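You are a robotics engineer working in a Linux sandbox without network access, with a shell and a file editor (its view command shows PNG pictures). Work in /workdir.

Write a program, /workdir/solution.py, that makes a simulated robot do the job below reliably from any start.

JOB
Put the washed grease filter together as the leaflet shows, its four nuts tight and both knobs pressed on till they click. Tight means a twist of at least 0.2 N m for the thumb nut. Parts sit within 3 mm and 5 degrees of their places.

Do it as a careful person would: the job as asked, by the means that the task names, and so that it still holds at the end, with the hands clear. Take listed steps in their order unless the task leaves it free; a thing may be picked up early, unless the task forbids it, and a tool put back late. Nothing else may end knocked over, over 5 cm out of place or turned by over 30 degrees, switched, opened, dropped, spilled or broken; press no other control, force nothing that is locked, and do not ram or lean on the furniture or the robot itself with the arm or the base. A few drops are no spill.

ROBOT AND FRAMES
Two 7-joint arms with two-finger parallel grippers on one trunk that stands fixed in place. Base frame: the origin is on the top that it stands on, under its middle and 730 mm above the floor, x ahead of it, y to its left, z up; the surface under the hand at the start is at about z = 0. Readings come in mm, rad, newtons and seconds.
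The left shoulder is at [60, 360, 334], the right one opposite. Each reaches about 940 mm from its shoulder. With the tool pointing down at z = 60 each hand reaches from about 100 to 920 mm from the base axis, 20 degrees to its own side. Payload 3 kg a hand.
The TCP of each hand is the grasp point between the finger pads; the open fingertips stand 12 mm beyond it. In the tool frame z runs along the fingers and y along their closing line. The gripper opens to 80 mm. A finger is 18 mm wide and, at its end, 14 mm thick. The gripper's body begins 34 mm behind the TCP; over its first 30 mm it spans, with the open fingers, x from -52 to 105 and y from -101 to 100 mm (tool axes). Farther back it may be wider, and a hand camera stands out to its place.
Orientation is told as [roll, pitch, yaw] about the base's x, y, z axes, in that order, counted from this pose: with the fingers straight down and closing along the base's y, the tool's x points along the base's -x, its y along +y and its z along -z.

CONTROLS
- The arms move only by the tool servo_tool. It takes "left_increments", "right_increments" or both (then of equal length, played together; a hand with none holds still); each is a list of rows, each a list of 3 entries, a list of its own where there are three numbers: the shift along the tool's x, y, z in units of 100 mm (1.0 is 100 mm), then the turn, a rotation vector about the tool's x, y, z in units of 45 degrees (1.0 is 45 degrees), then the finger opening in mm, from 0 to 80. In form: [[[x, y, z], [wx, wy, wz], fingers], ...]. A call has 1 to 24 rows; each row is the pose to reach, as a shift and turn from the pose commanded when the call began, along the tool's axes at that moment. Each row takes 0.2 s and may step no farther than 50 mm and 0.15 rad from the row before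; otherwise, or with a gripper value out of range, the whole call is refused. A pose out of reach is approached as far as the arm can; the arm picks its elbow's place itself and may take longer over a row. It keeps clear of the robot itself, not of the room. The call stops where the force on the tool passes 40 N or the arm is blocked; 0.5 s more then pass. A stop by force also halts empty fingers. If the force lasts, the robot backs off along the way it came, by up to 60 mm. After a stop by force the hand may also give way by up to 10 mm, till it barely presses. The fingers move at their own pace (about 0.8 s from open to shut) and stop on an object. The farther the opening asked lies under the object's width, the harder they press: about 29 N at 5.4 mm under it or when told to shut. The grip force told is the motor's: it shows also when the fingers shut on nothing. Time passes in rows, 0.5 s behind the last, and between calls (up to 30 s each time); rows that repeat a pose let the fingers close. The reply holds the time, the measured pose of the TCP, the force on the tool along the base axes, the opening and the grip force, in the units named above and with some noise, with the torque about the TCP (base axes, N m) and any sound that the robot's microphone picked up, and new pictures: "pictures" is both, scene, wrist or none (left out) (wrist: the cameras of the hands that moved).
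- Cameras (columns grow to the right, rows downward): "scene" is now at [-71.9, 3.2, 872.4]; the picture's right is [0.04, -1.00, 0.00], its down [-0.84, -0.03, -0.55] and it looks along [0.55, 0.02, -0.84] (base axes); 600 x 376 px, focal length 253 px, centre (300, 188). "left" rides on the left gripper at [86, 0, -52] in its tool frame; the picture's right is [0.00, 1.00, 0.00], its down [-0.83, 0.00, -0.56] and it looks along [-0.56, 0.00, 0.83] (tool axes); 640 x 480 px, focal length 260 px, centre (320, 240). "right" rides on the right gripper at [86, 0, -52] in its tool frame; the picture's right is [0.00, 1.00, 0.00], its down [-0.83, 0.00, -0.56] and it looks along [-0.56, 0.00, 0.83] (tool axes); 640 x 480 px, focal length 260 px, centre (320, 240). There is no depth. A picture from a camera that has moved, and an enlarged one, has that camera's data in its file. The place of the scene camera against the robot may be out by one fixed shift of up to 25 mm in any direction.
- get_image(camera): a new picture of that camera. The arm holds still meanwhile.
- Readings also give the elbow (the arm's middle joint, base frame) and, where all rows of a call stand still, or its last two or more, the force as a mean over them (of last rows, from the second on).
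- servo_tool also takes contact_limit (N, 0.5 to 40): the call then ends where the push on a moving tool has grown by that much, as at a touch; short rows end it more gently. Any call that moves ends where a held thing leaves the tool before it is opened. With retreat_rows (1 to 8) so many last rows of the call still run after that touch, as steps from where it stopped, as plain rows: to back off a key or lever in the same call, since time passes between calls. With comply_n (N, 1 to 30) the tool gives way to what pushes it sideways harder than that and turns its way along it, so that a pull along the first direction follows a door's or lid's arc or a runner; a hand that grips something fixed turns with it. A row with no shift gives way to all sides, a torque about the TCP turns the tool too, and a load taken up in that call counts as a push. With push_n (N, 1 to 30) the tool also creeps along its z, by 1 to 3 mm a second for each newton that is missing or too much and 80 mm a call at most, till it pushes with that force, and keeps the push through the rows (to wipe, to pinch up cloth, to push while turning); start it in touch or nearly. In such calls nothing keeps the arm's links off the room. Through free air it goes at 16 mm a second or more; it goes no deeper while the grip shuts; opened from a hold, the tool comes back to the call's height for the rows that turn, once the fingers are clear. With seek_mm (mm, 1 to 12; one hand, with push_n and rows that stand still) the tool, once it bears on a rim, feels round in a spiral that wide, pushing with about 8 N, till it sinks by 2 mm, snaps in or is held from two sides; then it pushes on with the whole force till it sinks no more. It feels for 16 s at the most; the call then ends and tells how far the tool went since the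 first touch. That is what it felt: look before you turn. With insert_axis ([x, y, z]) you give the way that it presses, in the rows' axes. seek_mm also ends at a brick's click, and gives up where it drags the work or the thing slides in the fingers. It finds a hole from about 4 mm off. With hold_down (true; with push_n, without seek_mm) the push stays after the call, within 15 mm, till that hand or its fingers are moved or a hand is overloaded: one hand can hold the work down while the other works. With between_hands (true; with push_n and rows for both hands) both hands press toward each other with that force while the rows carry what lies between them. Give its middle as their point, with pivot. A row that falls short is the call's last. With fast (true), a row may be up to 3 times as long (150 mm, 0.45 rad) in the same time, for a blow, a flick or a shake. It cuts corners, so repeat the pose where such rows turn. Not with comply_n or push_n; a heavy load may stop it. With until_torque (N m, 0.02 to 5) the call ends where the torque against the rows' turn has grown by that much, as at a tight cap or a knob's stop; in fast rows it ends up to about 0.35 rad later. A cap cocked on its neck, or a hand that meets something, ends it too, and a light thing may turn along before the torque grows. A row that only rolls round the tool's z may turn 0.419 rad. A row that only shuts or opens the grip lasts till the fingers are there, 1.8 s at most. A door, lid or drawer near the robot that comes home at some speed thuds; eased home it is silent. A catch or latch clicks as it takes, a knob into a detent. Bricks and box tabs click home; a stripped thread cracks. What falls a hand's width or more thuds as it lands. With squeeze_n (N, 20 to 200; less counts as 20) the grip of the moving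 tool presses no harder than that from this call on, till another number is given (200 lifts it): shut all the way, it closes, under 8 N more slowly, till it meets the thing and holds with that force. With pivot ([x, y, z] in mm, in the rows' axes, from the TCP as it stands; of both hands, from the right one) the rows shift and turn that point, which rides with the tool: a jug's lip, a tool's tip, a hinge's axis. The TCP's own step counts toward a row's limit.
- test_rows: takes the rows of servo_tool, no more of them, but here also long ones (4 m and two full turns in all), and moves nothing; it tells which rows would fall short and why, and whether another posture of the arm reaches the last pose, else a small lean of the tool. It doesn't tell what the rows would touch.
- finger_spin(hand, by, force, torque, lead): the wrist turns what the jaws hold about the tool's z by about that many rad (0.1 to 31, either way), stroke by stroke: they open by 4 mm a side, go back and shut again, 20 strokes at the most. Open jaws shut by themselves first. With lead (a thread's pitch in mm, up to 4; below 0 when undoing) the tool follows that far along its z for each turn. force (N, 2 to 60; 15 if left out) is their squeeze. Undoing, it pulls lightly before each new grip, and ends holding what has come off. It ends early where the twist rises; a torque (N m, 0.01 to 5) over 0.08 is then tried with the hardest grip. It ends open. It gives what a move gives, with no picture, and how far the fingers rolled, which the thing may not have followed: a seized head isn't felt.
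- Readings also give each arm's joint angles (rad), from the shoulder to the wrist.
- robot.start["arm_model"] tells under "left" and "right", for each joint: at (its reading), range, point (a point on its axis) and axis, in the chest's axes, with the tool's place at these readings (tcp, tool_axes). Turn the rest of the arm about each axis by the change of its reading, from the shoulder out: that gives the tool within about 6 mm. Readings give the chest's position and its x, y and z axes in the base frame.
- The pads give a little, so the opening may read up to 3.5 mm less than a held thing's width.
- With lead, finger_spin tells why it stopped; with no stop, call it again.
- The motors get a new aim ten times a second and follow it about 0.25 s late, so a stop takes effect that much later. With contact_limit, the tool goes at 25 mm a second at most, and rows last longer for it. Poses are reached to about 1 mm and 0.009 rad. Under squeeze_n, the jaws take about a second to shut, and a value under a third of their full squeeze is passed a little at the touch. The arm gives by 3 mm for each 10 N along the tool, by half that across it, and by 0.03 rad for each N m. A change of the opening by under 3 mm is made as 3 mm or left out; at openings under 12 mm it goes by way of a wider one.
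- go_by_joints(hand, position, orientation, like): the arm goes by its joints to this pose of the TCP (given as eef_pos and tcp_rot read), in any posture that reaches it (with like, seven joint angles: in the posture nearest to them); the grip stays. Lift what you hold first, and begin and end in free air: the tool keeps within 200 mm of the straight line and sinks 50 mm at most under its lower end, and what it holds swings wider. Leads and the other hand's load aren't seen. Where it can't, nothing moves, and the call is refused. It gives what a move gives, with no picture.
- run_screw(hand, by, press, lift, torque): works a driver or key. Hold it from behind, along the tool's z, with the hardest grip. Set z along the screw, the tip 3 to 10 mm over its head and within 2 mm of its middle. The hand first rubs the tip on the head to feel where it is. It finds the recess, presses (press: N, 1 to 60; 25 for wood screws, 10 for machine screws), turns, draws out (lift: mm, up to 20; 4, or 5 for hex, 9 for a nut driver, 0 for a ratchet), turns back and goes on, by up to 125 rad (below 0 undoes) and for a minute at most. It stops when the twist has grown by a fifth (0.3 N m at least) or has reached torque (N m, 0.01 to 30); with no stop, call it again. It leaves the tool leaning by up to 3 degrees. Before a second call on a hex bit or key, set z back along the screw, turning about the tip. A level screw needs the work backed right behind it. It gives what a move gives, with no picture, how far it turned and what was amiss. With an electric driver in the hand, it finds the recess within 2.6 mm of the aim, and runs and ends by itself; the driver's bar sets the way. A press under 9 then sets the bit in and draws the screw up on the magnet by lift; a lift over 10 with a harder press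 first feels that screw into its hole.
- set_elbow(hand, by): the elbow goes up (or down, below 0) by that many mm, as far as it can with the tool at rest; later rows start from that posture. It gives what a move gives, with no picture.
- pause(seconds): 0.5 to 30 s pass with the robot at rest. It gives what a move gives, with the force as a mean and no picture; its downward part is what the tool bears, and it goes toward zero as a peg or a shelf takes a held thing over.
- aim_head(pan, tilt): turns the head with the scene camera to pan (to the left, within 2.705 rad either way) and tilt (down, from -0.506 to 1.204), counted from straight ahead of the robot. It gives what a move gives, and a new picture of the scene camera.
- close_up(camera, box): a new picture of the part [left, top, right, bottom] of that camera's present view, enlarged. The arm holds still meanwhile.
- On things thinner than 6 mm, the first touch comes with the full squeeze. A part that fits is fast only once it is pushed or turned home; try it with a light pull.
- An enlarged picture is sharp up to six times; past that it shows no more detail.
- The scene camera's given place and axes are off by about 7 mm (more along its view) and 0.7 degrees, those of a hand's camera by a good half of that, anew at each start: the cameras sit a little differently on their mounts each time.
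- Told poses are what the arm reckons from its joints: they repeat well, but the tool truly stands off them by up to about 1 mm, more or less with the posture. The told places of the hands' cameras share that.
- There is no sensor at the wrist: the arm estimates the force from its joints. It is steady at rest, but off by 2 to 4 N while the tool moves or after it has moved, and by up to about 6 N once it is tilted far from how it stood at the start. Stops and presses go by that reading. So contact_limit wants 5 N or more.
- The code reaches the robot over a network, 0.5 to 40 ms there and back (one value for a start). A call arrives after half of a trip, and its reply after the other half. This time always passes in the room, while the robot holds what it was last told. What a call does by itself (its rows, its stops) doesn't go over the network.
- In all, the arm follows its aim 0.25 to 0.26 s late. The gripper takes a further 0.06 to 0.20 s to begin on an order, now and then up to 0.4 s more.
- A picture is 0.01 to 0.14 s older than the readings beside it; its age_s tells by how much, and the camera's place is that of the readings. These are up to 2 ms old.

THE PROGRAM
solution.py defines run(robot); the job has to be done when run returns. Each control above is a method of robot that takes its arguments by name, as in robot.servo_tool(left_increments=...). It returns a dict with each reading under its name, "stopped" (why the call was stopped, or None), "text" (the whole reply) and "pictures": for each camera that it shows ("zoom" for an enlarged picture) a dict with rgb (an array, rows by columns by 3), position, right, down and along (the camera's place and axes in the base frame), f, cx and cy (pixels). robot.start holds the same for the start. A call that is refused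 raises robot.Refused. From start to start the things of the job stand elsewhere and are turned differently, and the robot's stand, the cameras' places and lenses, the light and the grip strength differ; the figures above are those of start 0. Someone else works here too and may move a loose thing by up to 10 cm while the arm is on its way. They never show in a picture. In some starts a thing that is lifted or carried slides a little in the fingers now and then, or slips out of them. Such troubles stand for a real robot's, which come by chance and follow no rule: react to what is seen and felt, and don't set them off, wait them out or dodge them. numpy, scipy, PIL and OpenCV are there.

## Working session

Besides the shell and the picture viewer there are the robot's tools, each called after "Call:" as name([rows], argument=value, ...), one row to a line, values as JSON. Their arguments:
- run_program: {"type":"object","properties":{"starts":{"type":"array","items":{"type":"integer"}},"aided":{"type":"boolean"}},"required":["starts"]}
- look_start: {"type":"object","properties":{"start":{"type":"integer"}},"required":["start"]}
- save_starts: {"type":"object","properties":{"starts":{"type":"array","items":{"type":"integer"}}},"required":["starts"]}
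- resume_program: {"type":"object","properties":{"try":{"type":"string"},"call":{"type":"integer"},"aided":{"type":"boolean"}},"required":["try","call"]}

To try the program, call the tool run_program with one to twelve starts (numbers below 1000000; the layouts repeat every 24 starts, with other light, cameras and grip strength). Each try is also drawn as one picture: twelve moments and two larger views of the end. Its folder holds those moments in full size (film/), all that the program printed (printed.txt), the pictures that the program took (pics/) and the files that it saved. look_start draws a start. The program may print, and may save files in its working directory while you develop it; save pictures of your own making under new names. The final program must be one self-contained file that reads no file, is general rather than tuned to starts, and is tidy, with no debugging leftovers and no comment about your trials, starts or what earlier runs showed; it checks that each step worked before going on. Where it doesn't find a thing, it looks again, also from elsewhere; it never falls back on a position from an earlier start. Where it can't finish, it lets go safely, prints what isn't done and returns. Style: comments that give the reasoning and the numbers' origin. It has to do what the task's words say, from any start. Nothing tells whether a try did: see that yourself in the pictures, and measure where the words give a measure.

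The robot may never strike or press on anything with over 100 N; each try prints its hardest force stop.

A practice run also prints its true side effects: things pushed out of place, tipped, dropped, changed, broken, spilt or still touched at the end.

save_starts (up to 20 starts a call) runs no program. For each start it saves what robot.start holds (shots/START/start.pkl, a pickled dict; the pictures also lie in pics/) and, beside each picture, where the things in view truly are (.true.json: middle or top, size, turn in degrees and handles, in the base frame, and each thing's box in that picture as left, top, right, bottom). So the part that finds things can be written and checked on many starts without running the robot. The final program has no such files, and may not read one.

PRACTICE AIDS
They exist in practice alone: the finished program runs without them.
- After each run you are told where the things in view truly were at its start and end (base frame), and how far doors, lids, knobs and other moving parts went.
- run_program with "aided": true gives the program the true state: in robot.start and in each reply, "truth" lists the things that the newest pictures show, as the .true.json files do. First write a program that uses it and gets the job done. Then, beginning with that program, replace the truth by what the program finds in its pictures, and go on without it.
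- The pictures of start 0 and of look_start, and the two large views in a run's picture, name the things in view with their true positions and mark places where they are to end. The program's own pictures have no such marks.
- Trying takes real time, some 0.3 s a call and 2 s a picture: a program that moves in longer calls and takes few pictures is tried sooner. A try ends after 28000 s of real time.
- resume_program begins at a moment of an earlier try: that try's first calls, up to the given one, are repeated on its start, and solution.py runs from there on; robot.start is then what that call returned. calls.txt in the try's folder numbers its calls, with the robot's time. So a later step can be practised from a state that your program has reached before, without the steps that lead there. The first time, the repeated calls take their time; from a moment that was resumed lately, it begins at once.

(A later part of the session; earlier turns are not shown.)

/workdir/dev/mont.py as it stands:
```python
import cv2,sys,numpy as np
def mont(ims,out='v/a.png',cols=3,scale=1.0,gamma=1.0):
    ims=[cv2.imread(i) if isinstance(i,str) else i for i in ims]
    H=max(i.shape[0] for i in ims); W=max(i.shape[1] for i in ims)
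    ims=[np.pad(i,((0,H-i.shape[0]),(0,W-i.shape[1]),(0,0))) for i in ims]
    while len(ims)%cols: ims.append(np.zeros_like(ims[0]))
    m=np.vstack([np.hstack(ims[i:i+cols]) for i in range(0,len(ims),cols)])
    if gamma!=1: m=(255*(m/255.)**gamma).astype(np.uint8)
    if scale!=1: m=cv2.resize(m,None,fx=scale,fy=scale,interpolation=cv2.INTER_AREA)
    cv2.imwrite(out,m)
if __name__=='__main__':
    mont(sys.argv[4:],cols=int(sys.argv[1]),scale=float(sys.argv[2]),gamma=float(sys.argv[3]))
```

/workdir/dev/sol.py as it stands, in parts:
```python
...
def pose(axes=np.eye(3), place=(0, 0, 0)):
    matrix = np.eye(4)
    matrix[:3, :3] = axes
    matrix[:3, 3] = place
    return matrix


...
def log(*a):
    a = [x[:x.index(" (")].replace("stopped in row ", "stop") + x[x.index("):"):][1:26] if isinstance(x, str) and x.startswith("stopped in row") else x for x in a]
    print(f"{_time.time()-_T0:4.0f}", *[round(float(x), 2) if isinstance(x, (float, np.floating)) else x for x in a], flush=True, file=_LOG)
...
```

```bash
cd /workdir; cat > dev/lg.sh <<'E'
# usage: lg.sh run pattern before after
grep -n -m${5:-1} -B$3 -A$4 -E "$2" /workdir/runs/$1/log.txt | sed 's/stopped in row \([0-9]*\) ([a-z]* hand)/stop\1/; s/; the commanded pose.*//; s/ q3 .*//; s/np.float64//g' | cut -d- -f2- | cut -c1-${6:-190}
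E
sh dev/lg.sh 025_start0 "knob doesn't sit" 14 16; for s in 0 1 2 4 5 8; do tail -1 runs/025_start$s/log.txt | cut -c1-40; done
```

```text
2621 stroke 8.98 True 24.6 [-0.8, 1.3, 0.5] [ 527.8 -115.4   67.3] stop4: the torque grew by the 
2631 confirm thumb nut 0.57 (0.0 -0.8 0.9|0.5 -0.7 -0.0) frame 0.78
k141 k142 2644 untwisted [0.4, 0.0, -0.4, 2.0, 0.0, 1.1, -0.0] (0.0 0.0 0.2|0.0 0.0 0.0)
2649 inspect knob 0.75 (411.9 -345.1 8.2|0.1 -0.1 -0.5) was (410.4 -346.0 7.9|-0.5 1.2 -0.6)
k143 2651 pick right True (0.0 0.0 20.5|0.0 0.0 0.0) 41.0
2654 inspect knob 0.77 (412.1 -345.0 8.3|-0.0 -0.0 -0.5) was (411.9 -345.1 8.2|0.0 -0.0 -0.5)
k144 2662 shut 25.9 29.3 (-0.4 -0.2 0.2|-0.2 0.2 0.0)
2677 load 0.72 (-0.1 -0.1 0.2|0.1 0.1 -0.0) in hand (-0.1 -0.1 20.7| gap 25.9
k145 2677 frame 0.58 71 (-0.8 -0.0 0.3|-0.0 -0.1 -0.1)
k146 2685 load 0.73 (0.2 -0.3 -0.1|-0.1 0.0 0.0) in hand (0.1 -0.4 20.6|- gap 25.9
k147 2692 lowered [0.3, 0.9, -1.7] (0.7 -0.8 9.6|0.1 -0.1 0.0)
2700 push 30 {'comply_n': 3} None None None
2700 knob (-2.1 -1.8 2.4|0.4 -0.2 0.2)
2713 confirm knob 0.08 (0.2 -1.2 -0.7|-0.1 0.4 -0.0) frame 0.77
245:k148 k149 2713 >> Trying again: the knob doesn't sit in its place.
2768 fallen [(0.43, 68, '(377.8 23.6 56.5|69.0 8.6 5.7)'), (0.43, 68, '(377.7 23.5 56.4|68.9 8.6 6.0)'), (0.51, 20, '(541.4 -91.0 22.1|-0.9 -105.2 -0.5)')]
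k150 k151 k152 2815 inspect knob 0.0 (541.4 -91.0 22.1|-0.9 -105.2 -0.5) was (541.4 -91.0 22.1|-0.9 -105.2 -0.5)
k153 2815 >> Trying again: a knob doesn't lie as it was thought to.
2852 fallen [(0.65, 29, '(420.5 -125.8 20.3|-92.9 -0.3 0.2)'), (0.62, 25, '(418.4 24.6 11.9|-76.5 1.6 -1.3)'), (0.5, 23, '(496.8 24.5 13.2|-68.1 -0.4 0.2)')]
k154 k155 k156 2883 inspect knob 0.66 (420.1 -126.1 20.3|-92.9 -0.1 0.0) was (420.5 -125.8 20.3|-92.9 -0.3 0.2)
k157 2884 >> Trying again: no way to take a knob.
2914 parts k1.0(420 -109) k0.5(548 -355)
2926 parts k1.0(420 -109) k0.5(548 -355)
2955 inspect knob 0.63 (419.9 -126.1 20.3|-93.0 -0.2 0.1) was (420.1 -126.1 20.3|-92.9 -0.1 0.0)
k158 2956 >> Trying again: no way to take a knob.
2986 parts k1.0(419 -109) k0.6(548 -355)
2998 parts k1.0(419 -109) k0.6(548 -355)
3026 inspect knob 0.6 (419.1 -126.0 20.8|-94.6 -0.9 0.8) was (419.9 -126.1 20.3|-93.0 -0.2 0.1)
k159 3027 >> Trying again: no way to take a knob.
3053 parts k1.0(418 -109) k0.5(548 -355)
3063 parts k1.0(418 -109) k0.5(548 -355)
3566 >> Not done: knob, knob.
k153 k154 2371 >> The filter is together
k167 k168 2534 >> The filter is together
2617 >> Not done: thumb nut, knob, knob.
k172 k173 3187 >> The filter is together
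2491 >> Not done: thumb nut, thumb nut, 
```

```bash
cd /workdir; grep -hE "knob \(|push 30|confirm knob|lowered.* 9\.|lowered.* 10\." runs/025_start[0125]/log.txt | cut -c1-110; python3 dev/mont.py 3 0.66 1 runs/025_start0/k147.jpg runs/025_start0/k148.jpg runs/025_start0/k149.jpg runs/025_start0/k150.jpg runs/025_start0/k151.jpg runs/025_start0/k152.jpg
```

```text
k147 2692 lowered [0.3, 0.9, -1.7] (0.7 -0.8 9.6|0.1 -0.1 0.0)
2700 push 30 {'comply_n': 3} None None None
2700 knob (-2.1 -1.8 2.4|0.4 -0.2 0.2)
2713 confirm knob 0.08 (0.2 -1.2 -0.7|-0.1 0.4 -0.0) frame 0.77
k167 3390 lowered [0.3, 1.6, -0.4] (-0.3 -0.5 10.7|0.1 0.0 -0.0)
3398 push 30 {'comply_n': 3} None None None
3398 knob (5.2 -1.1 2.4|-0.2 0.0 -0.0)
3412 confirm knob 0.23 (-0.3 -1.4 6.1|-0.2 0.4 0.0) frame 0.56
2297 push 30 {'comply_n': 3} None snap None
2297 knob (2.5 0.2 -0.1|0.1 0.1 0.2)
2307 confirm knob 0.73 (0.5 -0.1 1.5|-0.1 0.2 -0.0) frame 0.74
2360 push 30 {'comply_n': 3} None snap None
2360 knob (0.8 0.2 -0.5|-0.7 -0.4 -0.1)
2366 confirm knob 0.76 (0.8 0.5 0.6|-0.2 0.1 -0.0) frame 0.75
k156 2407 lowered [1.2, -0.6, -0.6] (0.3 -0.3 9.7|0.1 0.2 0.1)
2413 push 30 {'comply_n': 3} None None None
2413 knob (1.2 0.4 -0.4|-0.1 0.0 0.3)
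2420 confirm knob 0.69 (1.8 1.3 1.9|-0.1 0.3 -0.0) frame 0.67
2520 push 30 {'comply_n': 3} None snap None
2520 knob (-2.1 -1.2 -2.8|-0.1 0.7 -0.2)
2528 confirm knob 0.49 (-0.9 -2.0 1.0|-0.6 -0.2 -0.0) frame 0.7
3110 push 30 {'comply_n': 3} None snap None
3110 knob (0.8 0.8 -2.1|-0.2 -0.2 -0.3)
3118 confirm knob 0.71 (0.6 0.1 0.2|-0.5 -0.0 -0.0) frame 0.77
3169 push 30 {'comply_n': 3} None snap None
3169 knob (-1.6 -0.7 -2.3|-0.1 0.2 0.1)
3179 confirm knob 0.58 (0.2 -1.5 1.4|0.2 -0.2 0.0) frame 0.75
```

View /workdir/v/a.png

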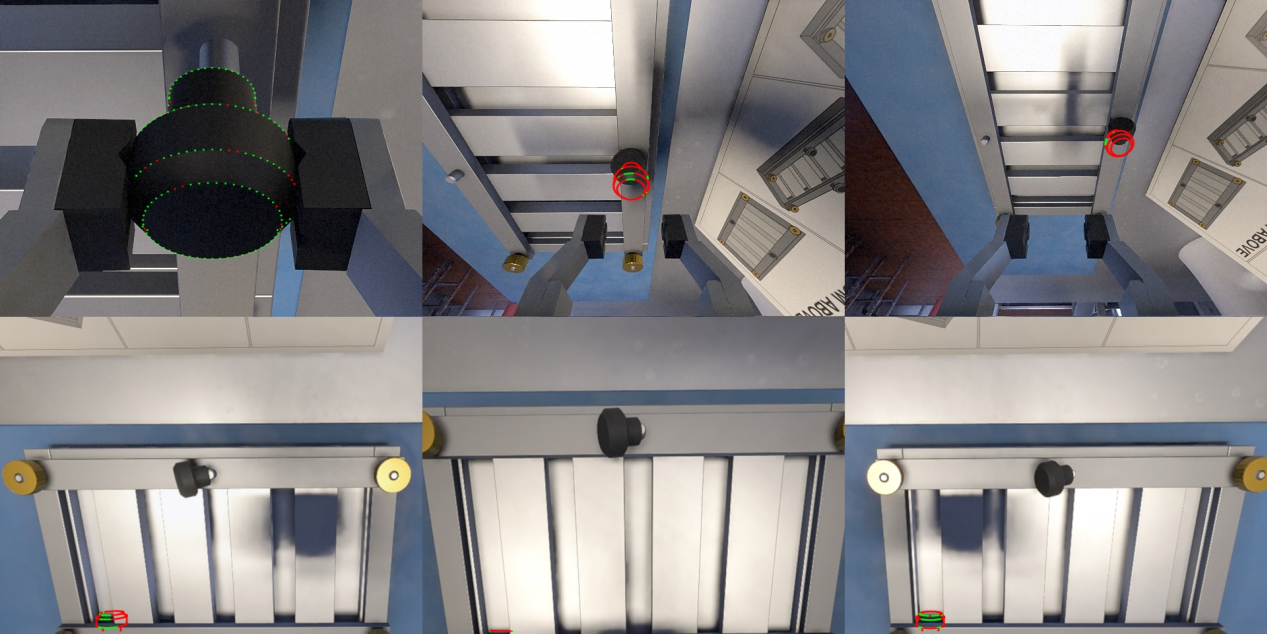

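```bash
cd /workdir; grep -nE "pick|aside|confirm thumb" runs/025_start4/log.txt | tail -16 | cut -c1-150; echo; sh dev/lg.sh 025_start8 "out of reach" 22 3; echo; sh dev/lg.sh 025_start8 "bar doesn't sit" 6 8
```

```text
238:k152 2313 pick left False (0.0 0.0 13.5|0.0 -0.0 -2.0) 39.0
242:k154 2330 aside (483.4 103.6 21.8|0.0 0.0 0.0) part (483.4 103.3 8.0|0.1 0.2 2.0)
244:k155 2365 pick left False (0.0 0.0 13.5|-0.0 0.0 1.8) 39.0
248:k157 2381 aside (483.4 103.6 21.5|0.0 0.0 0.0) part (482.4 103.7 8.1|0.2 0.3 -1.8)
250:k158 2407 pick left False (0.0 0.0 13.5|-0.0 0.0 -2.0) 39.0
254:k160 2417 aside (483.4 103.6 21.6|0.0 0.0 0.0) part (482.8 103.7 8.0|0.3 0.2 2.0)
256:k161 2432 pick left False (0.0 -0.0 13.6|0.0 -0.0 -1.7) 39.0
260:k163 2441 aside (483.4 103.6 21.8|0.0 0.0 0.0) part (481.7 103.6 8.0|0.2 -0.3 1.7)
262:k164 2467 pick left False (0.0 -0.0 13.5|0.0 -0.0 -2.2) 39.0
266:k166 2482 aside (483.4 103.6 21.5|0.0 0.0 0.0) part (482.0 103.5 8.0|0.3 0.0 2.2)
268:k167 2509 pick left False (0.0 0.0 13.5|-0.0 0.0 -3.3) 39.0
272:k169 2522 aside (483.4 103.6 21.8|0.0 0.0 0.0) part (482.5 103.4 8.0|0.2 0.2 3.3)
274:k170 2544 pick left False (0.0 0.0 13.5|-0.0 0.0 -3.3) 39.0
278:k172 2558 aside (483.4 103.6 22.5|0.0 0.0 0.0) part (482.3 103.3 8.0|0.7 0.1 3.3)
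280:k173 2586 pick left False (0.0 0.0 13.5|-0.0 0.0 -2.7) 39.0
284:k175 2599 aside (483.4 103.6 21.5|0.0 0.0 0.0) part (482.5 103.6 8.2|-0.0 0.2 2.7)

k152 1986 pick left False (0.0 -3.2 12.8|31.7 -31.7 85.9) 39.0
1988 inspect thumb nut 0.68 (514.8 380.4 13.6|-88.2 -4.8 5.0) was (514.3 379.7 13.6|-90.4 -4.4 4.4)
k153 1995 shut 24.6 30.8 (-1.0 0.2 0.3|-0.1 -0.3 0.2)
1999 load 0.87 (2.2 -0.1 -0.8|0.1 0.1 -0.0) in hand (8.1 -0.1 10.9|3 gap 24.6
k154 2007 aside (456.3 158.4 24.4|7.9 -29.3 29.3) part (455.0 157.6 10.9|-9.6 5.5 -59.8)
2092 inspect thumb nut 0.74 (455.4 158.8 8.9|-1.3 -2.6 0.4) was (455.0 157.0 10.5|-9.6 5.7 -59.8)
k155 2103 pick left False (-0.2 0.2 13.9|-2.0 -4.7 -45.4) 39.0
2107 inspect thumb nut 0.83 (454.7 159.9 9.5|0.4 0.4 0.9) was (454.9 159.0 8.9|-0.0 -0.0 0.4)
k156 2117 shut 25.3 30.8 (-0.1 -0.1 0.2|-0.1 0.1 -0.1)
2122 load 0.81 (0.6 0.1 0.4|0.0 0.5 -0.0) in hand (1.7 0.1 14.2|-2 gap 25.3
k157 2125 aside (456.3 158.4 22.4|0.0 -5.0 0.0) part (455.9 158.5 8.0|0.2 0.5 45.4)
2165 inspect thumb nut 0.71 (457.7 158.4 8.9|-1.6 -2.5 -1.3) was (456.3 158.3 9.0|-0.0 0.4 45.7)
k158 2175 pick left False (-0.2 0.1 13.9|-0.9 -4.9 -21.2) 39.0
2178 inspect thumb nut 0.81 (458.1 159.1 9.5|0.1 -3.0 0.4) was (457.2 158.7 8.9|-0.0 -0.0 -1.3)
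k159 2187 shut 25.3 31.1 (0.3 -0.2 -0.3|-0.1 0.2 0.0)
2192 load 0.8 (0.1 0.1 0.7|-0.0 0.4 0.0) in hand (1.2 0.1 14.5|-1 gap 25.3
k160 2196 aside (456.3 158.4 22.6|0.0 -5.0 0.0) part (456.4 158.5 8.0|0.1 0.3 21.2)
2231 inspect thumb nut 0.71 (457.5 158.6 9.0|-1.8 -2.3 -0.8) was (456.3 158.5 8.8|0.0 0.6 21.1)
k161 2241 pick left False (-0.2 0.1 13.8|-0.9 -4.9 -21.7) 39.0
2246 inspect thumb nut 0.82 (457.9 158.5 9.8|-1.6 -2.7 -1.6) was (457.0 158.9 9.0|-0.0 -0.0 -0.8)
k162 2256 shut 24.8 31.0 (0.1 -0.3 0.0|-0.2 0.1 0.2)
2258 >> Trying again: stop2: the held thing left the tool
245:2264 >> While starting over: a pose was out of reach.
2267 >> Trying again: a pose was out of reach.
2280 >> While starting over: a pose was out of reach.
2305 parts k0.7(261 -385) k0.6(382 -488) t0.3(677 199)

k106  894 frame 0.69 183 (-0.6 0.0 0.7|-0.1 -0.1 -0.0)
k107  903 load 0.57 (-0.4 0.6 0.0|-0.2 -0.2 0.1) in hand (-1.5 0.0 16.5|- gap 23.5
k108  907 lowered [0.6, -0.3, -0.3] (0.5 0.8 26.1|0.0 -0.2 -0.2)
 926 push 10 {'seek_mm': 4} stop5: it sank and bears again None [0.0, 3.0, -12.7]
 926 bar (2.7 0.8 13.2|0.1 3.0 -0.4)
 936 confirm clamp bar 0.55 (1.7 1.2 14.2|0.1 5.3 -0.6) frame 0.59
141:k109 k110  936 >> Trying again: the clamp bar doesn't sit in its place.
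 943 untwisted [0.0, 0.0, 0.8, 2.0, -0.0, 1.1, 0.0] (0.0 0.0 0.1|0.1 -0.1 -0.1)
 953 untwisted [-0.1, 0.0, 0.6, 2.0, -0.0, 1.1, 0.0] (0.0 0.1 -0.1|0.0 -0.1 0.1)
1046 fallen [(0.52, 224, '(359.5 -88.5 54.0|-4.1 4.0 89.7)'), (0.14, 149, '(360.5 -88.5 51.0|-7.9 2.3 89.6)'), (0.26, 98, '(331.6 -128.5 -1.8|3.8 3.3 90.0)')]
k111 k112 k113 1098 inspect clamp bar 0.57 (360.0 -87.0 53.5|-4.1 4.2 89.5) was (359.5 -88.5 54.0|-4.1 4.0 89.7)
k114 1100 pick right True (0.0 0.0 14.5|0.0 0.0 0.0) 38.0
1103 inspect clamp bar 0.7 (359.8 -87.3 53.6|-4.2 4.2 89.6) was (360.0 -87.0 53.5|-4.1 4.2 89.5)
k115 1114 shut 23.7 30.9 (-0.5 -0.6 -0.3|-0.1 -0.1 -0.1)
1123 load 0.61 (-1.0 -0.1 1.9|-0.0 0.6 0.1) in hand (-0.8 -0.1 16.4| gap 23.5
```

```bash
cd /workdir; sh dev/lg.sh 025_start5 "come tight" 21 14 1 130; grep -B3 -A1 '!! stop' runs/025_start5/log.txt | cut -c1-130; grep -c "push 5" runs/025_start*/log.txt; grep -h "lowered" runs/025_start*/log.txt | sed 's/.*\] //' | awk -F'[ |]' '{print $3}' | sort -n | tr '\n' ' '
```

```text
k150 2433 frame 0.78 114 (1.2 0.7 0.1|0.2 0.0 0.5)
k151 2436 load 0.84 (-0.2 -0.1 -0.2|0.0 0.0 0.0) in hand (1.3 -0.1 14.7|0 gap 25.0
k152 2438 lowered [-0.1, 0.5, 0.2] (0.2 -0.2 17.4|-0.0 -0.2 -0.2)
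2446 push 5 {'seek_mm': 3} stop5: it sank and bears again None [-0.3, 1.3, -10.1]
2446 nut (-0.9 -0.4 7.5|0.1 -0.1 -0.2)
2467 stroke 0.83 False 25.0 [4.5, -3.2, -0.5] [ 518.2 -109.8   72.5] None
2498 stroke 1.66 False 24.8 [-1.4, 0.4, 1.0] [ 517.6 -109.1   71.3] None
2521 stroke 2.49 False 25.0 [-3.5, 2.5, -1.2] [ 517.7 -108.6   70.6] None
2547 stroke 3.31 False 24.8 [-4.3, 1.7, 0.4] [ 517.4 -108.7   69.8] None
2574 stroke 4.14 False 24.8 [-1.7, 2.9, 1.0] [ 517.6 -108.9   69.4] None
2604 stroke 4.97 False 24.8 [-3.7, 0.7, 0.7] [ 517.6 -108.7   68.4] None
2634 stroke 5.8 True 24.8 [1.2, 2.5, 1.6] [ 517.7 -109.3   68. ] None
2668 stroke 6.63 True 25.0 [-4.0, 1.5, 2.6] [ 517.8 -109.    67.5] None
2687 stroke 6.65 True 25.2 [-0.7, 0.3, 0.7] [ 518.2 -108.5   67.5] stop3: the torque grew by the 
2725 stroke 7.48 True 25.0 [-4.8, -0.1, 3.4] [ 517.8 -108.9   66.9] None
2762 stroke 8.31 True 25.2 [-2.2, 0.5, -1.3] [ 517.7 -109.    66.4] None
2801 stroke 9.13 True 25.2 [-3.4, -0.2, -0.4] [ 518.1 -109.2   66.5] None
2842 stroke 9.96 True 25.2 [-2.1, 1.3, 0.6] [ 518.7 -109.1   66.5] None
2862 stroke 10.0 True 25.0 [0.0, -1.7, 0.9] [ 517.6 -109.8   66.3] stop4: the torque grew by the 
2897 stroke 10.83 True 25.2 [-1.9, -2.8, 1.5] [ 518.5 -108.7   66.9] None
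2915 stroke 10.96 True 25.0 [-2.4, 0.1, 2.8] [ 518.6 -108.9   67.4] stop4: the torque grew by the 
258:2918 >> Trying again: the thumb nut doesn't come tight.
2936 untwisted [0.1, 0.0, 0.5, 2.0, -0.0, 1.1, 0.0] (0.0 0.1 0.3|0.1 -0.0 -0.0)
2954 fallen [(0.71, 137, '(521.0 -111.0 49.5|-3.5 -6.7 2.7)'), (0.62, 110, '(522.0 -112.3 49.0|-7.3 -9.1 1.5)'), (0.54, 76, '(524.
k153 k154 k155 2971 inspect thumb nut 0.68 (520.5 -109.3 49.9|-0.6 -4.9 14.8) was (521.0 -111.0 49.5|-3.5 -6.7 2.7)
k156 2972 pick right True (0.0 0.0 14.5|0.0 0.0 75.0) 39.0
2974 inspect thumb nut 0.75 (519.2 -109.4 50.6|2.5 0.2 16.7) was (519.6 -109.3 49.8|-0.0 0.0 14.8)
k157 2982 shut 25.2 25.6 (0.1 0.8 -0.5|-0.3 -0.1 -0.0)
2982 nut (-0.1 -1.6 1.5|0.3 0.1 -15.7)
3007 stroke 0.83 True 24.8 [-0.9, -2.8, -0.6] [ 518.4 -109.8   67. ] None
3030 stroke 1.65 True 24.8 [-0.7, -3.2, 0.4] [ 518.6 -110.5   67.2] None
3045 stroke 1.74 True 25.0 [-0.8, 1.9, -0.7] [ 519.  -109.8   67.9] stop3: the torque grew by the 
3063 stroke 2.16 True 25.2 [-1.3, -0.8, -0.6] [ 518.3 -109.9   67. ] stop10: the torque grew by the 
3071 confirm thumb nut 0.58 (0.3 0.6 1.4|-0.4 -1.1 -0.0) frame 0.64
k158 k159 3076 inspect knob 0.77 (487.3 -398.3 8.3|0.1 0.1 -0.0) was (486.2 -400.8 8.0|-2.1 -1.2 -0.3)
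k160 3078 pick right True (0.0 0.0 20.5|0.0 0.0 75.0) 41.0
1280 stroke 4.97 False 25.0 [2.1, 0.1, -0.2] [371.  171.1  68.1] None
1301 stroke 5.8 False 24.8 [-0.9, -2.6, 0.7] [371.2 171.   66.8] None
1320 stroke 6.13 True 24.8 [-1.2, 0.6, -0.1] [371.  171.2  66. ] stop8: the torque grew by the 
1347 !! stop15: the force on the tool p None
1347 stroke 6.88 True 24.8 [-0.4, -0.4, -0.5] [371.6 171.1  66.7] stop15: the force on the tool p
runs/025_start0/log.txt:2
runs/025_start1/log.txt:4
runs/025_start2/log.txt:2
runs/025_start4/log.txt:2
runs/025_start5/log.txt:4
runs/025_start8/log.txt:2
1.2 1.6 7.1 7.2 7.2 7.5 7.5 7.9 8.6 8.9 9.6 9.7 10.7 14.1 15.7 16.0 16.7 16.8 17.0 17.1 17.2 17.4 17.4 17.6 17.7 17.8 17.9 18.1 18.2 19.6 22.1 24.1 25.1 25.4 25.4 25.5 25.9 25.9 26.1 26.1 26.4 26.6 
```

```bash
cd /workdir && ls && wc -l src/*.py && cat src/10_head.py src/20_shapes.py
```

```text
dev
pics
runs
shots
solution.py
src
src_020
start0
v
   83 src/10_head.py
  260 src/20_shapes.py
  151 src/30_vision.py
  359 src/40_find.py
  210 src/50_arm.py
  224 src/60_plan.py
  557 src/70_job.py
 1844 total
"""Put the grease filter together as its leaflet shows.

The leaflet's order: five short baffles, open side up, between the teeth of the lower ledges;
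four long baffles, open side down, over the teeth of the upper ledges; two clamp bars over the
studs; four thumb nuts, collar down; two knobs on the bars' pins.

Every part is found by fitting its edges to pictures of the hand cameras. The fits leave about
1 mm of play, so a held part and the frame are measured together, by the same camera, just
before the part goes in: what is wrong with that camera's place then drops out.

Units are mm, rad and N. A pose is a 4 x 4 matrix, in the base frame unless said otherwise.
"""
import functools
import heapq

import cv2
import numpy as np
from scipy.optimize import linprog
from scipy.spatial.transform import Rotation

X, Y, Z = np.eye(3)


# ---------------------------------------------------------------------------------- poses

def pose(axes=np.eye(3), place=(0, 0, 0)):
    matrix = np.eye(4)
    matrix[:3, :3] = axes
    matrix[:3, 3] = place
    return matrix


def shift(x=0.0, y=0.0, z=0.0):
    return pose(place=(x, y, z))


def turn(vector):
    return pose(Rotation.from_rotvec(vector).as_matrix())


def turn_of(matrix):
    return Rotation.from_matrix(matrix[:3, :3]).as_rotvec()


def inverse(matrix):
    return pose(matrix[:3, :3].T, -matrix[:3, 3] @ matrix[:3, :3])


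def apply(matrix, points):
    return np.asarray(points, float) @ matrix[:3, :3].T + matrix[:3, 3]


def length(vector):
    return float(np.linalg.norm(vector))


def unit(vector):
    return vector / np.maximum(np.linalg.norm(vector, axis=-1, keepdims=True), 1e-9)


def angle_between(a, b):
    return float(np.arccos(np.clip(unit(a) @ unit(b), -1, 1)))


def swing(a, b):
    """The smallest turn that takes direction a to direction b."""
    axis = np.cross(a, b)
    return turn((unit(axis) if length(axis) > 1e-9 else X) * angle_between(a, b))


def heading(vector):
    return float(np.arctan2(vector[1], vector[0]))


def wrap(angle):
    return (angle + np.pi) % (2 * np.pi) - np.pi


def turned_about(matrix, point, change):
    """The pose after a turn, given in the base's axes, about a point."""
    return shift(*point) @ change @ shift(*-np.asarray(point)) @ matrix


# --------------------------------------------------------------------------------- shapes

class Shape:
    """A thing in its own axes: boxes and upright cylinders that fill it, and its sharp edges."""

    def __init__(self, name, step, middle=(0, 0, 0)):
        self.name, self.step, self.middle = name, step, np.array(middle, float)
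        self.boxes, self.cylinders, self.barrels = np.zeros((0, 2, 3)), [], []
        self.points, self.tangents = np.zeros((0, 3)), np.zeros((0, 3))

    def add_box(self, corner, opposite):
        self.boxes = np.r_[self.boxes, [np.sort([corner, opposite], axis=0)]]

    def add_cylinder(self, x, y, radius, low, high, outlined=True):
        self.cylinders.append((x, y, radius, low, high))
        if outlined:
            self.barrels.append(self.cylinders[-1])

    def line(self, start, end, step=None):
        start, end = np.array(start, float), np.array(end, float)
        count = max(1, round(length(end - start) / (step or self.step)))
        along = (np.arange(count)[:, None] + 0.5) / count
        return start + along * (end - start), np.tile(unit(end - start), (count, 1))

    def add_edge(self, points, tangents):
        self.points, self.tangents = np.r_[self.points, points], np.r_[self.tangents, tangents]

    def add_line(self, start, end, step=None):
        self.add_edge(*self.line(start, end, step))

    def add_ring(self, x, y, radius, z):
        angles = np.linspace(0, 2 * np.pi, max(12, round(5 * radius)), endpoint=False)
        cos, sin = np.cos(angles), np.sin(angles)
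        self.add_edge(np.c_[x + radius * cos, y + radius * sin, z + 0 * cos],
                      np.c_[-sin, cos, 0 * cos])

    def add_prism(self, section, half_length):
        """The edges of a section in (y, z) that is drawn out along x. The ends are sampled
        more closely, since they alone tell where the prism is along its length."""
        for first, second in zip(section, section[1:] + section[:1]):
            self.add_line((-half_length, *first), (half_length, *first))
            for x in (-half_length, half_length):
                self.add_line((x, *first), (x, *second), 2.0)

    def edges_seen_from(self, eye):
        """Points and tangents of the edges and of the cylinders' outlines that an eye sees."""
        parts = [(self.points, self.tangents)]
        for x, y, radius, low, high in self.barrels:
            away = eye[:2] - (x, y)
            spread = np.arccos(min(1.0, radius / max(length(away), 1e-6)))
            for angle in heading(away) + np.array([-spread, spread]):
                foot = (x + radius * np.cos(angle), y + radius * np.sin(angle))
                parts.append(self.line((*foot, low), (*foot, high), 1.5))
        points, tangents = (np.vstack(column) for column in zip(*parts))
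        seen = ~self.hides(points, eye)
        return points[seen], tangents[seen]

    def hides(self, points, eye, margin=-0.25):
        """Which sight lines pass through the body. It is shrunk a little by default, so that
        it doesn't hide the edges on its own face."""
        rays = eye - points
        rays[np.abs(rays) < 1e-6] = 1e-6
        first = (self.boxes[:, None, 0] - margin - points) / rays
        second = (self.boxes[:, None, 1] + margin - points) / rays
        enter = np.maximum(np.minimum(first, second).max(axis=2), 0)
        hidden = (enter < np.minimum(np.maximum(first, second).min(axis=2), 1)).any(axis=0)
        square = (rays[:, :2] ** 2).sum(axis=1)
        for x, y, radius, low, high in self.cylinders:
            off = points[:, :2] - (x, y)
            nearest = -(off * rays[:, :2]).sum(axis=1) / square
            chord = nearest ** 2 - ((off ** 2).sum(axis=1) - (radius + margin) ** 2) / square
            chord = np.sqrt(np.maximum(chord, 0))
            caps = (np.array([[low - margin], [high + margin]]) - points[:, 2]) / rays[:, 2]
            enter = np.maximum(np.maximum(nearest - chord, caps.min(axis=0)), 0)
            hidden |= enter < np.minimum(nearest + chord, caps.max(axis=0))
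        return hidden

    def distance(self, points):
        """How far the nearest of these points is from the body; below 0 inside it."""
        beyond = [np.maximum(self.boxes[:, None, 0] - points,
                             points - self.boxes[:, None, 1]).reshape(-1, 3)]
        for x, y, radius, low, high in self.cylinders:
            beyond.append(np.c_[np.hypot(*(points[:, :2] - (x, y)).T) - radius,
                                np.maximum(low - points[:, 2], points[:, 2] - high)])
        return min(float((np.linalg.norm(np.maximum(out, 0), axis=1)
                          + np.minimum(out.max(axis=1), 0)).min(initial=1e3)) for out in beyond)


def separation(shape, place, other, other_place):
    """The distance between two bodies, as their edge points tell it; below 0 if they overlap."""
    relative = inverse(place) @ other_place
    return min(shape.distance(apply(relative, other.points)),
               other.distance(apply(inverse(relative), shape.points)))


# All sizes below are those of the parts themselves, measured in close-ups. A part's own z
# points up as it sits in the finished filter, and starts at its underside.
MAT_TOP = 8.0                     # the mat lies on the robot's own table, which is z = 0
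PITCH = 56.0                      # from one baffle to the next
LOWER_LEDGE, UPPER_LEDGE, RIM = 8.0, 16.0, 32.0
STUD_X, STUD_Y, STUD_TOP = 142.0, 74.0, 58.0
BAFFLE_WIDTH, BAFFLE_HEIGHT, SHEET = 36.0, 16.0, 2.0
BAR_WIDTH, BAR_THICKNESS, PIN_TOP = 24.0, 9.0, 19.0
BAR_TOP = RIM + BAR_THICKNESS


def make_frame():
    """Its edges are bevelled, and so show up to 0.8 mm inside the true corners."""
    frame = Shape("frame", 7.0, (0, 0, RIM))
    for side in (-1, 1):
        frame.add_box((131.2 * side, -95, 0), (151.5 * side, 95, RIM))
        frame.add_line((131.2 * side, -86, RIM), (131.2 * side, 86, RIM), 4.0)
        frame.add_line((151.5 * side, -95, RIM), (151.5 * side, 95, RIM), 4.0)
        frame.add_line((-131, 95 * side, 31.3), (131, 95 * side, 31.3))
        for inner, top in ((52.5, 7.2), (71.4, 15.2), (86.2, 31.3)):
            frame.add_box((-132, inner * side, 0), (132, 95 * side, top))
            frame.add_line((-131, inner * side, top), (131, inner * side, top))
        for x in PITCH * np.array([-1.5, -0.5, 0.5, 1.5]):
            for half, inner, outer, top in ((7.0, 54, 70.5, 16.5), (12.5, 72, 85.5, 24.7)):
                frame.add_box((x - half, inner * side, 0), (x + half, outer * side, top))
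                for flank in (x - half, x + half):
                    frame.add_line((flank, inner * side, top), (flank, outer * side, top), 4.0)
        for x in (-STUD_X, STUD_X):
            frame.add_cylinder(x, STUD_Y * side, 2.9, RIM, STUD_TOP - 1)
            frame.add_ring(x, STUD_Y * side, 2.0, STUD_TOP)
    return frame


def make_baffle(name, size, open_up):
    baffle = Shape(name, 5.0, (0, 0, BAFFLE_HEIGHT / 2))
    baffle.size = np.array([size, BAFFLE_WIDTH, BAFFLE_HEIGHT])
    outer, inner = BAFFLE_WIDTH / 2, BAFFLE_WIDTH / 2 - SHEET
    back, floor, lip = ((0, SHEET, BAFFLE_HEIGHT) if open_up
                        else (BAFFLE_HEIGHT, BAFFLE_HEIGHT - SHEET, 0))
    baffle.add_prism([(-outer, back), (outer, back), (outer, lip), (inner, lip), (inner, floor),
                      (-inner, floor), (-inner, lip), (-outer, lip)], size / 2)
    baffle.add_box((-size / 2, -outer, back), (size / 2, outer, floor))
    for side in (-1, 1):
        baffle.add_box((-size / 2, inner * side, back), (size / 2, outer * side, lip))
    return baffle


def make_bar(marks_only=False):
    """With marks_only, just those edges that tell where the bar is along its length."""
    bar = Shape("clamp bar", 6.0, (0, 0, BAR_THICKNESS / 2))
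    bar.size = np.array([304, BAR_WIDTH, BAR_THICKNESS])
    half = BAR_WIDTH / 2
    bar.add_prism([(-half, 0), (half, 0), (half, BAR_THICKNESS), (-half, BAR_THICKNESS)], 152)
    bar.add_box((-152, -half, 0), (152, half, BAR_THICKNESS))
    bar.add_cylinder(0, 0, 3.8, BAR_THICKNESS, PIN_TOP - 1.2)
    for radius, z in ((3.8, BAR_THICKNESS), (4.2, PIN_TOP - 1.5), (3, PIN_TOP)):
        bar.add_ring(0, 0, radius, z)
    for x in (-STUD_X, STUD_X):
        bar.add_ring(x, 0, 4, BAR_THICKNESS)
    if marks_only:
        across = np.abs(bar.tangents[:, 0]) < 0.9
        bar.points, bar.tangents, bar.barrels = bar.points[across], bar.tangents[across], []
    return bar


def make_nut():
    nut = Shape("thumb nut", 1.5, (0, 0, 10.5))
    nut.size, nut.lean = np.array([25.0, 25.0, 16.0]), 0.8    # at rest on rim and collar
    nut.add_cylinder(0, 0, 7.5, 0, 5.6)
    nut.add_cylinder(0, 0, 12.4, 5, 16)
    for radius, z in ((3.5, 0), (7.4, 0.2), (7.5, 5), (12.3, 5.2), (12.3, 15.8), (3.5, 16)):
        nut.add_ring(0, 0, radius, z)
    return nut


def make_knob():
    knob = Shape("knob", 1.5, (0, 0, 16.5))
    knob.size, knob.lean = np.array([27.0, 27.0, 24.0]), 1.15
    knob.add_cylinder(0, 0, 8, 0, 11)
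    knob.add_cylinder(0, 0, 13.5, 12.5, 20.6)
    knob.add_cylinder(0, 0, 10.6, 10.5, 24, outlined=False)
    for radius, z in ((4.3, 0), (8, 0), (13.5, 12.5), (13.5, 20.6), (10.6, 24)):
        knob.add_ring(0, 0, radius, z)
    return knob


def make_leaflet():
    """An A3 sheet: y along its foot, z up its face, and its stand behind it at x < 0."""
    leaflet = Shape("leaflet", 8.0, (0, 0, 0))
    leaflet.add_box((-60, -210, 0), (0, 210, 297))
    for y in (-210, 210):
        leaflet.add_line((0, y, 0), (0, y, 297))
    for z in (0, 297):
        leaflet.add_line((0, -210, z), (0, 210, z))
    for y in (-101, 0, 101):                    # the printed lines between its panels
        leaflet.add_line((0, y, 8), (0, y, 265))
    return leaflet


def make_mat():
    mat = Shape("mat", 10.0, (0, 0, MAT_TOP))
    mat.add_box((-175, -460, 0), (175, 460, MAT_TOP))
    for side in (-1, 1):
        mat.add_line((175 * side, -460, MAT_TOP), (175 * side, 460, MAT_TOP))
        mat.add_line((-175, 460 * side, MAT_TOP), (175, 460 * side, MAT_TOP), 5.0)
    return mat


def make_block(name, corner, opposite):
    block = Shape(name, 1.0)
    block.add_box(corner, opposite)
    return block


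MAT, TABLE = make_mat(), make_block("table", (-2e3, -2e3, -500), (2e3, 2e3, 0))
FRAME_BLOCK = make_block("room of the frame", (-152, -95, 0), (152, 95, RIM))
FRAME, BAR, NUT, KNOB, LEAFLET = make_frame(), make_bar(), make_nut(), make_knob(), make_leaflet()
SHORT = make_baffle("short baffle", 140.0, open_up=True)
LONG = make_baffle("long baffle", 170.0, open_up=False)
BAR_MARKS = make_bar(marks_only=True)
ROUND = (NUT, KNOB)
LEAFLET_LEAN = shift(z=4) @ turn(-np.radians(30) * Y)


HAND_CAMERA = pose(np.array([[0, 1, 0], [-0.8269, 0, -0.5623], [-0.5623, 0, 0.8269]]).T,
                   (86.36, 0, -52.06))          # as the readings tell it, in the tool's axes


@functools.lru_cache(maxsize=64)
def make_hand(opening, with_camera=True):
    """The gripper in the tool's axes, as the other hand's camera shows it from the side."""
    hand = Shape("hand", 12.0)
    for side in (-1, 1):
        for half, inner, outer, tip, root in ((9, 0, 14.3, 12, -5), (10, 0, 19.5, -5, -13),
                                              (10.5, 2, 25.5, -13, -34)):
            hand.add_box((-half, side * (opening / 2 + inner), root),
                         (half, side * (opening / 2 + outer), tip))
    hand.add_box((-22, -101, -46), (22, 101, -34))
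    hand.add_box((-32, -104, -105), (32, 104, -46))
    hand.add_box((-52, -45, -105), (-32, 45, -42))         # the box opposite the camera
    hand.add_box((-55, -55, -290), (55, 55, -105))         # the wrist
    if with_camera:
        hand.add_box((74, -22, -78), (97, 22, -46))
        hand.add_box((30, -22, -88), (106, 22, -58))
    hand.points = np.array([(x, y, z) for box in hand.boxes
                            for x in box[:, 0] for y in box[:, 1] for z in box[:, 2]])
    return hand


def make_finger_edges(opening):
    """The straight edges that a hand's camera sees of its own fingers, in the tool's axes,
    measured from how they move as the fingers open."""
    fingers = Shape("fingers", 1.0, HAND_CAMERA[:3, 3])
    for start, end in (((8.24, 9.53, 10.11), (8.60, 9.44, -2.08)),
                       ((9.05, 14.13, 8.83), (9.15, 14.21, -2.65)),
                       ((9.22, 15.14, -6.02), (10.29, 22.64, -18.97)),
                       ((8.65, 7.86, -6.17), (9.86, 15.43, -19.40)),
                       ((10.36, 25.20, -22.60), (10.41, 25.24, -29.10)),
                       ((10.16, 11.58, -24.00), (10.09, 11.52, -29.71)),
                       ((8.68, 7.31, -6.01), (8.48, 0.69, -5.86)),
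                       ((-9.51, 6.31, -5.80), (-9.50, 0.61, -5.65)),
                       ((7.06, 10.34, 10.81), (6.09, 3.33, 11.41))):
        for side in (-1, 1):
            fingers.add_line(*((np.array([start, end]) + opening / 2 * Y) * (1, side, 1)))
    return fingers
```

```bash
cd /workdir && cat src/30_vision.py
```

```text
# ------------------------------------------------------------------- pictures and edge fits

class View:
    """A picture with its camera's pose, and the things that may be in the way in it."""

    def __init__(self, picture, mount=np.eye(4), screens=()):
        axes = np.array([picture["right"], picture["down"], picture["along"]], float).T
        self.told = pose(Rotation.from_matrix(axes).as_matrix(), picture["position"])
        self.picture, self.mount, self.screens = picture, mount, list(screens)
        self.focal = picture["f"]
        self.centre = np.array([picture["cx"], picture["cy"]]) - 0.5     # to pixel middles
        self.rgb = np.asarray(picture["rgb"], np.float32)
        self.levels = {}

    @property
    def camera(self):
        return self.told @ self.mount

    @property
    def eye(self):
        return self.camera[:3, 3]

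    def project(self, points):
        local = apply(inverse(self.camera), points)
        depth = np.maximum(local[..., 2], 1e-3)
        return local[..., :2] / depth[..., None] * self.focal + self.centre, depth

    def frames(self, points):
        pixels, _ = self.project(points)
        return ((pixels > 3) & (pixels < np.array(self.rgb.shape[1::-1]) - 4)).all(axis=-1)

    def sees(self, points, others=()):
        seen = self.frames(points)
        for shape, place in self.screens + list(others):
            back = inverse(place)
            seen[seen] = ~shape.hides(apply(back, points[seen]), apply(back, self.eye), 0.5)
        return seen

    def slide(self, point, height):
        """Where the sight line through a point is at another height."""
        return self.eye + (point - self.eye) * (height - self.eye[2]) / (point[2] - self.eye[2])

    def smoothed(self, blur):
        """The picture blurred by so many pixels, and the step that its grain alone makes.
        The square root lets edges in the dark count like those in the light."""
        if blur not in self.levels:
            image = cv2.GaussianBlur(np.sqrt(self.rgb + 6), (0, 0), blur)
            steps = image[::4, 2 * blur:] - image[::4, :-2 * blur]
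            self.levels[blur] = image, float(np.median(np.linalg.norm(steps, axis=2)))
        return self.levels[blur]


def sample(image, pixels):
    pixels = pixels.astype(np.float32)
    return cv2.remap(image, pixels[..., 0], pixels[..., 1], cv2.INTER_LINEAR,
                     borderMode=cv2.BORDER_REPLICATE)


def match_edges(shape, place, view, reach, others=()):
    """Search the picture across each visible edge point of a shape, about reach mm each way.
    Gives the points, the directions of search, how far off the picture's edge lies in them,
    and how clear it is (0 to 1)."""
    eye = view.eye
    points, tangents = shape.edges_seen_from(apply(inverse(place), eye))
    points, tangents = apply(place, points), tangents @ place[:3, :3].T
    normals = np.cross(unit(points - eye), tangents)
    keep = view.sees(points, others) & (np.linalg.norm(normals, axis=1) > 0.2)   # not end-on
    points, normals = points[keep], unit(normals[keep])
    if not len(points):
        return points, normals, np.zeros(0), np.zeros(0)
    pixels, depth = view.project(points)
    across = normals @ view.camera[:3, :2]
    mm_per_pixel = depth * np.linalg.norm(across, axis=1) / view.focal
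    across = unit(across)
    width = np.maximum(reach / mm_per_pixel, 1.0)
    blur = int(2 ** np.clip(np.round(np.log2(np.median(width) / 3)), 0, 3))
    image, grain = view.smoothed(blur)
    count = int(min(np.ceil(3 * np.median(width) / blur), 24)) + 3
    offsets = np.arange(-count, count + 1) * blur / 2
    track = pixels[:, None] + across[:, None] * offsets[:, None]
    aside = across[:, None, ::-1] * (-blur, blur)
    left, right = sample(image, track - aside), sample(image, track + aside)
    middle = (left + right) / 2
    step = ((middle[:, 4:] - middle[:, :-4]) ** 2).sum(axis=2)
    skew = ((left - right)[:, 2:-2] ** 2).sum(axis=2)
    clear = np.maximum(step - skew, 0) / (step + skew + (3 * grain + 0.05) ** 2)
    step = np.sqrt(step)
    before, peak, after = step[:, :-2], step[:, 1:-1], step[:, 2:]
    found = offsets[3:-3] + blur / 4 * (before - after) / np.minimum(before - 2 * peak + after,
                                                                     -1e-6)
    clear = np.where((peak >= before) & (peak > after), clear[:, 1:-1], 0)
    merit = clear * peak ** 0.3 * np.exp(-(found / width[:, None]) ** 2)
    best = np.arange(len(points)), merit.argmax(axis=1)
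    off = np.where(clear[best] > 0, found[best], 0)
    return points, normals, off * mm_per_pixel, clear[best] * np.exp(-(off / width) ** 2)


class Fit:
    """A shape's pose, adjusted till its edges lie on those in some views.

    slack is how far the first guess may be off: along and about the axes (x, y, z) of `axes`.
    support is the share of the visible edge points that the pictures bear out; score also
    counts how many there are, which makes different attitudes of one part comparable."""

    def __init__(self, shape, guess, views, reaches, slack=(10, 10, 10, 0.3, 0.3, 0.3),
                 others=(), axes=np.eye(3)):
        self.shape, self.place = shape, guess
        sight = np.vstack([np.linspace(self.middle, view.eye, 30) for view in views])
        spread = np.linalg.norm(shape.points - shape.middle, axis=1).max() + 15
        others = [(other, place) for other, place in others
                  if other.distance(apply(inverse(place), sight)) < spread]
        into = np.kron(np.eye(2), axes)
        prior = into @ np.diag(1 / np.square(slack)) @ into.T
        for reach in reaches:
            middle = self.middle
            points, normals, off, weight = self.matches(views, reach, others)
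            rows = np.c_[normals, np.cross(points - middle, normals)]
            moved = np.r_[middle - apply(guess, shape.middle),
                          turn_of(self.place @ inverse(guess))]
            step, trust = np.zeros(6), weight
            for _ in range(4):
                # Neighbouring points share their errors, so each counts as only `reach` exact.
                weighted = rows.T * trust / reach ** 2
                step = np.linalg.solve(weighted @ rows + prior, weighted @ off - prior @ moved)
                trust = weight / (1 + (2.5 * (off - rows @ step) / reach) ** 2)
            self.place = shift(*step[:3]) @ turned_about(self.place, middle, turn(step[3:]))
        self.points, _, _, self.borne = self.matches(views, reaches[-1], others)
        self.support = float(self.borne.mean()) if len(self.borne) > 20 else 0.0
        self.score = float((self.borne - 0.3).sum())

    @property
    def middle(self):
        return apply(self.place, self.shape.middle)

    def matches(self, views, reach, others):
        found = [match_edges(self.shape, self.place, view, reach, others) for view in views]
        return [np.concatenate(column) for column in zip(*found)]


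def best_fit(shape, guesses, views, coarse, fine, keep=3, **options):
    """Fit every guess roughly, and the best few finely."""
    def ranked(places, reaches):
        return sorted((Fit(shape, place, views, reaches, **options) for place in places),
                      key=lambda fit: -fit.score)

    best = ranked([fit.place for fit in ranked(guesses, coarse)[:keep]], fine)[0]
    if shape is SHORT:             # the two edges of a wall are easily taken for each other
        best = ranked([best.place @ shift(y=y) for y in (0, -SHEET, SHEET)], fine[-2:])[0]
    return best
```

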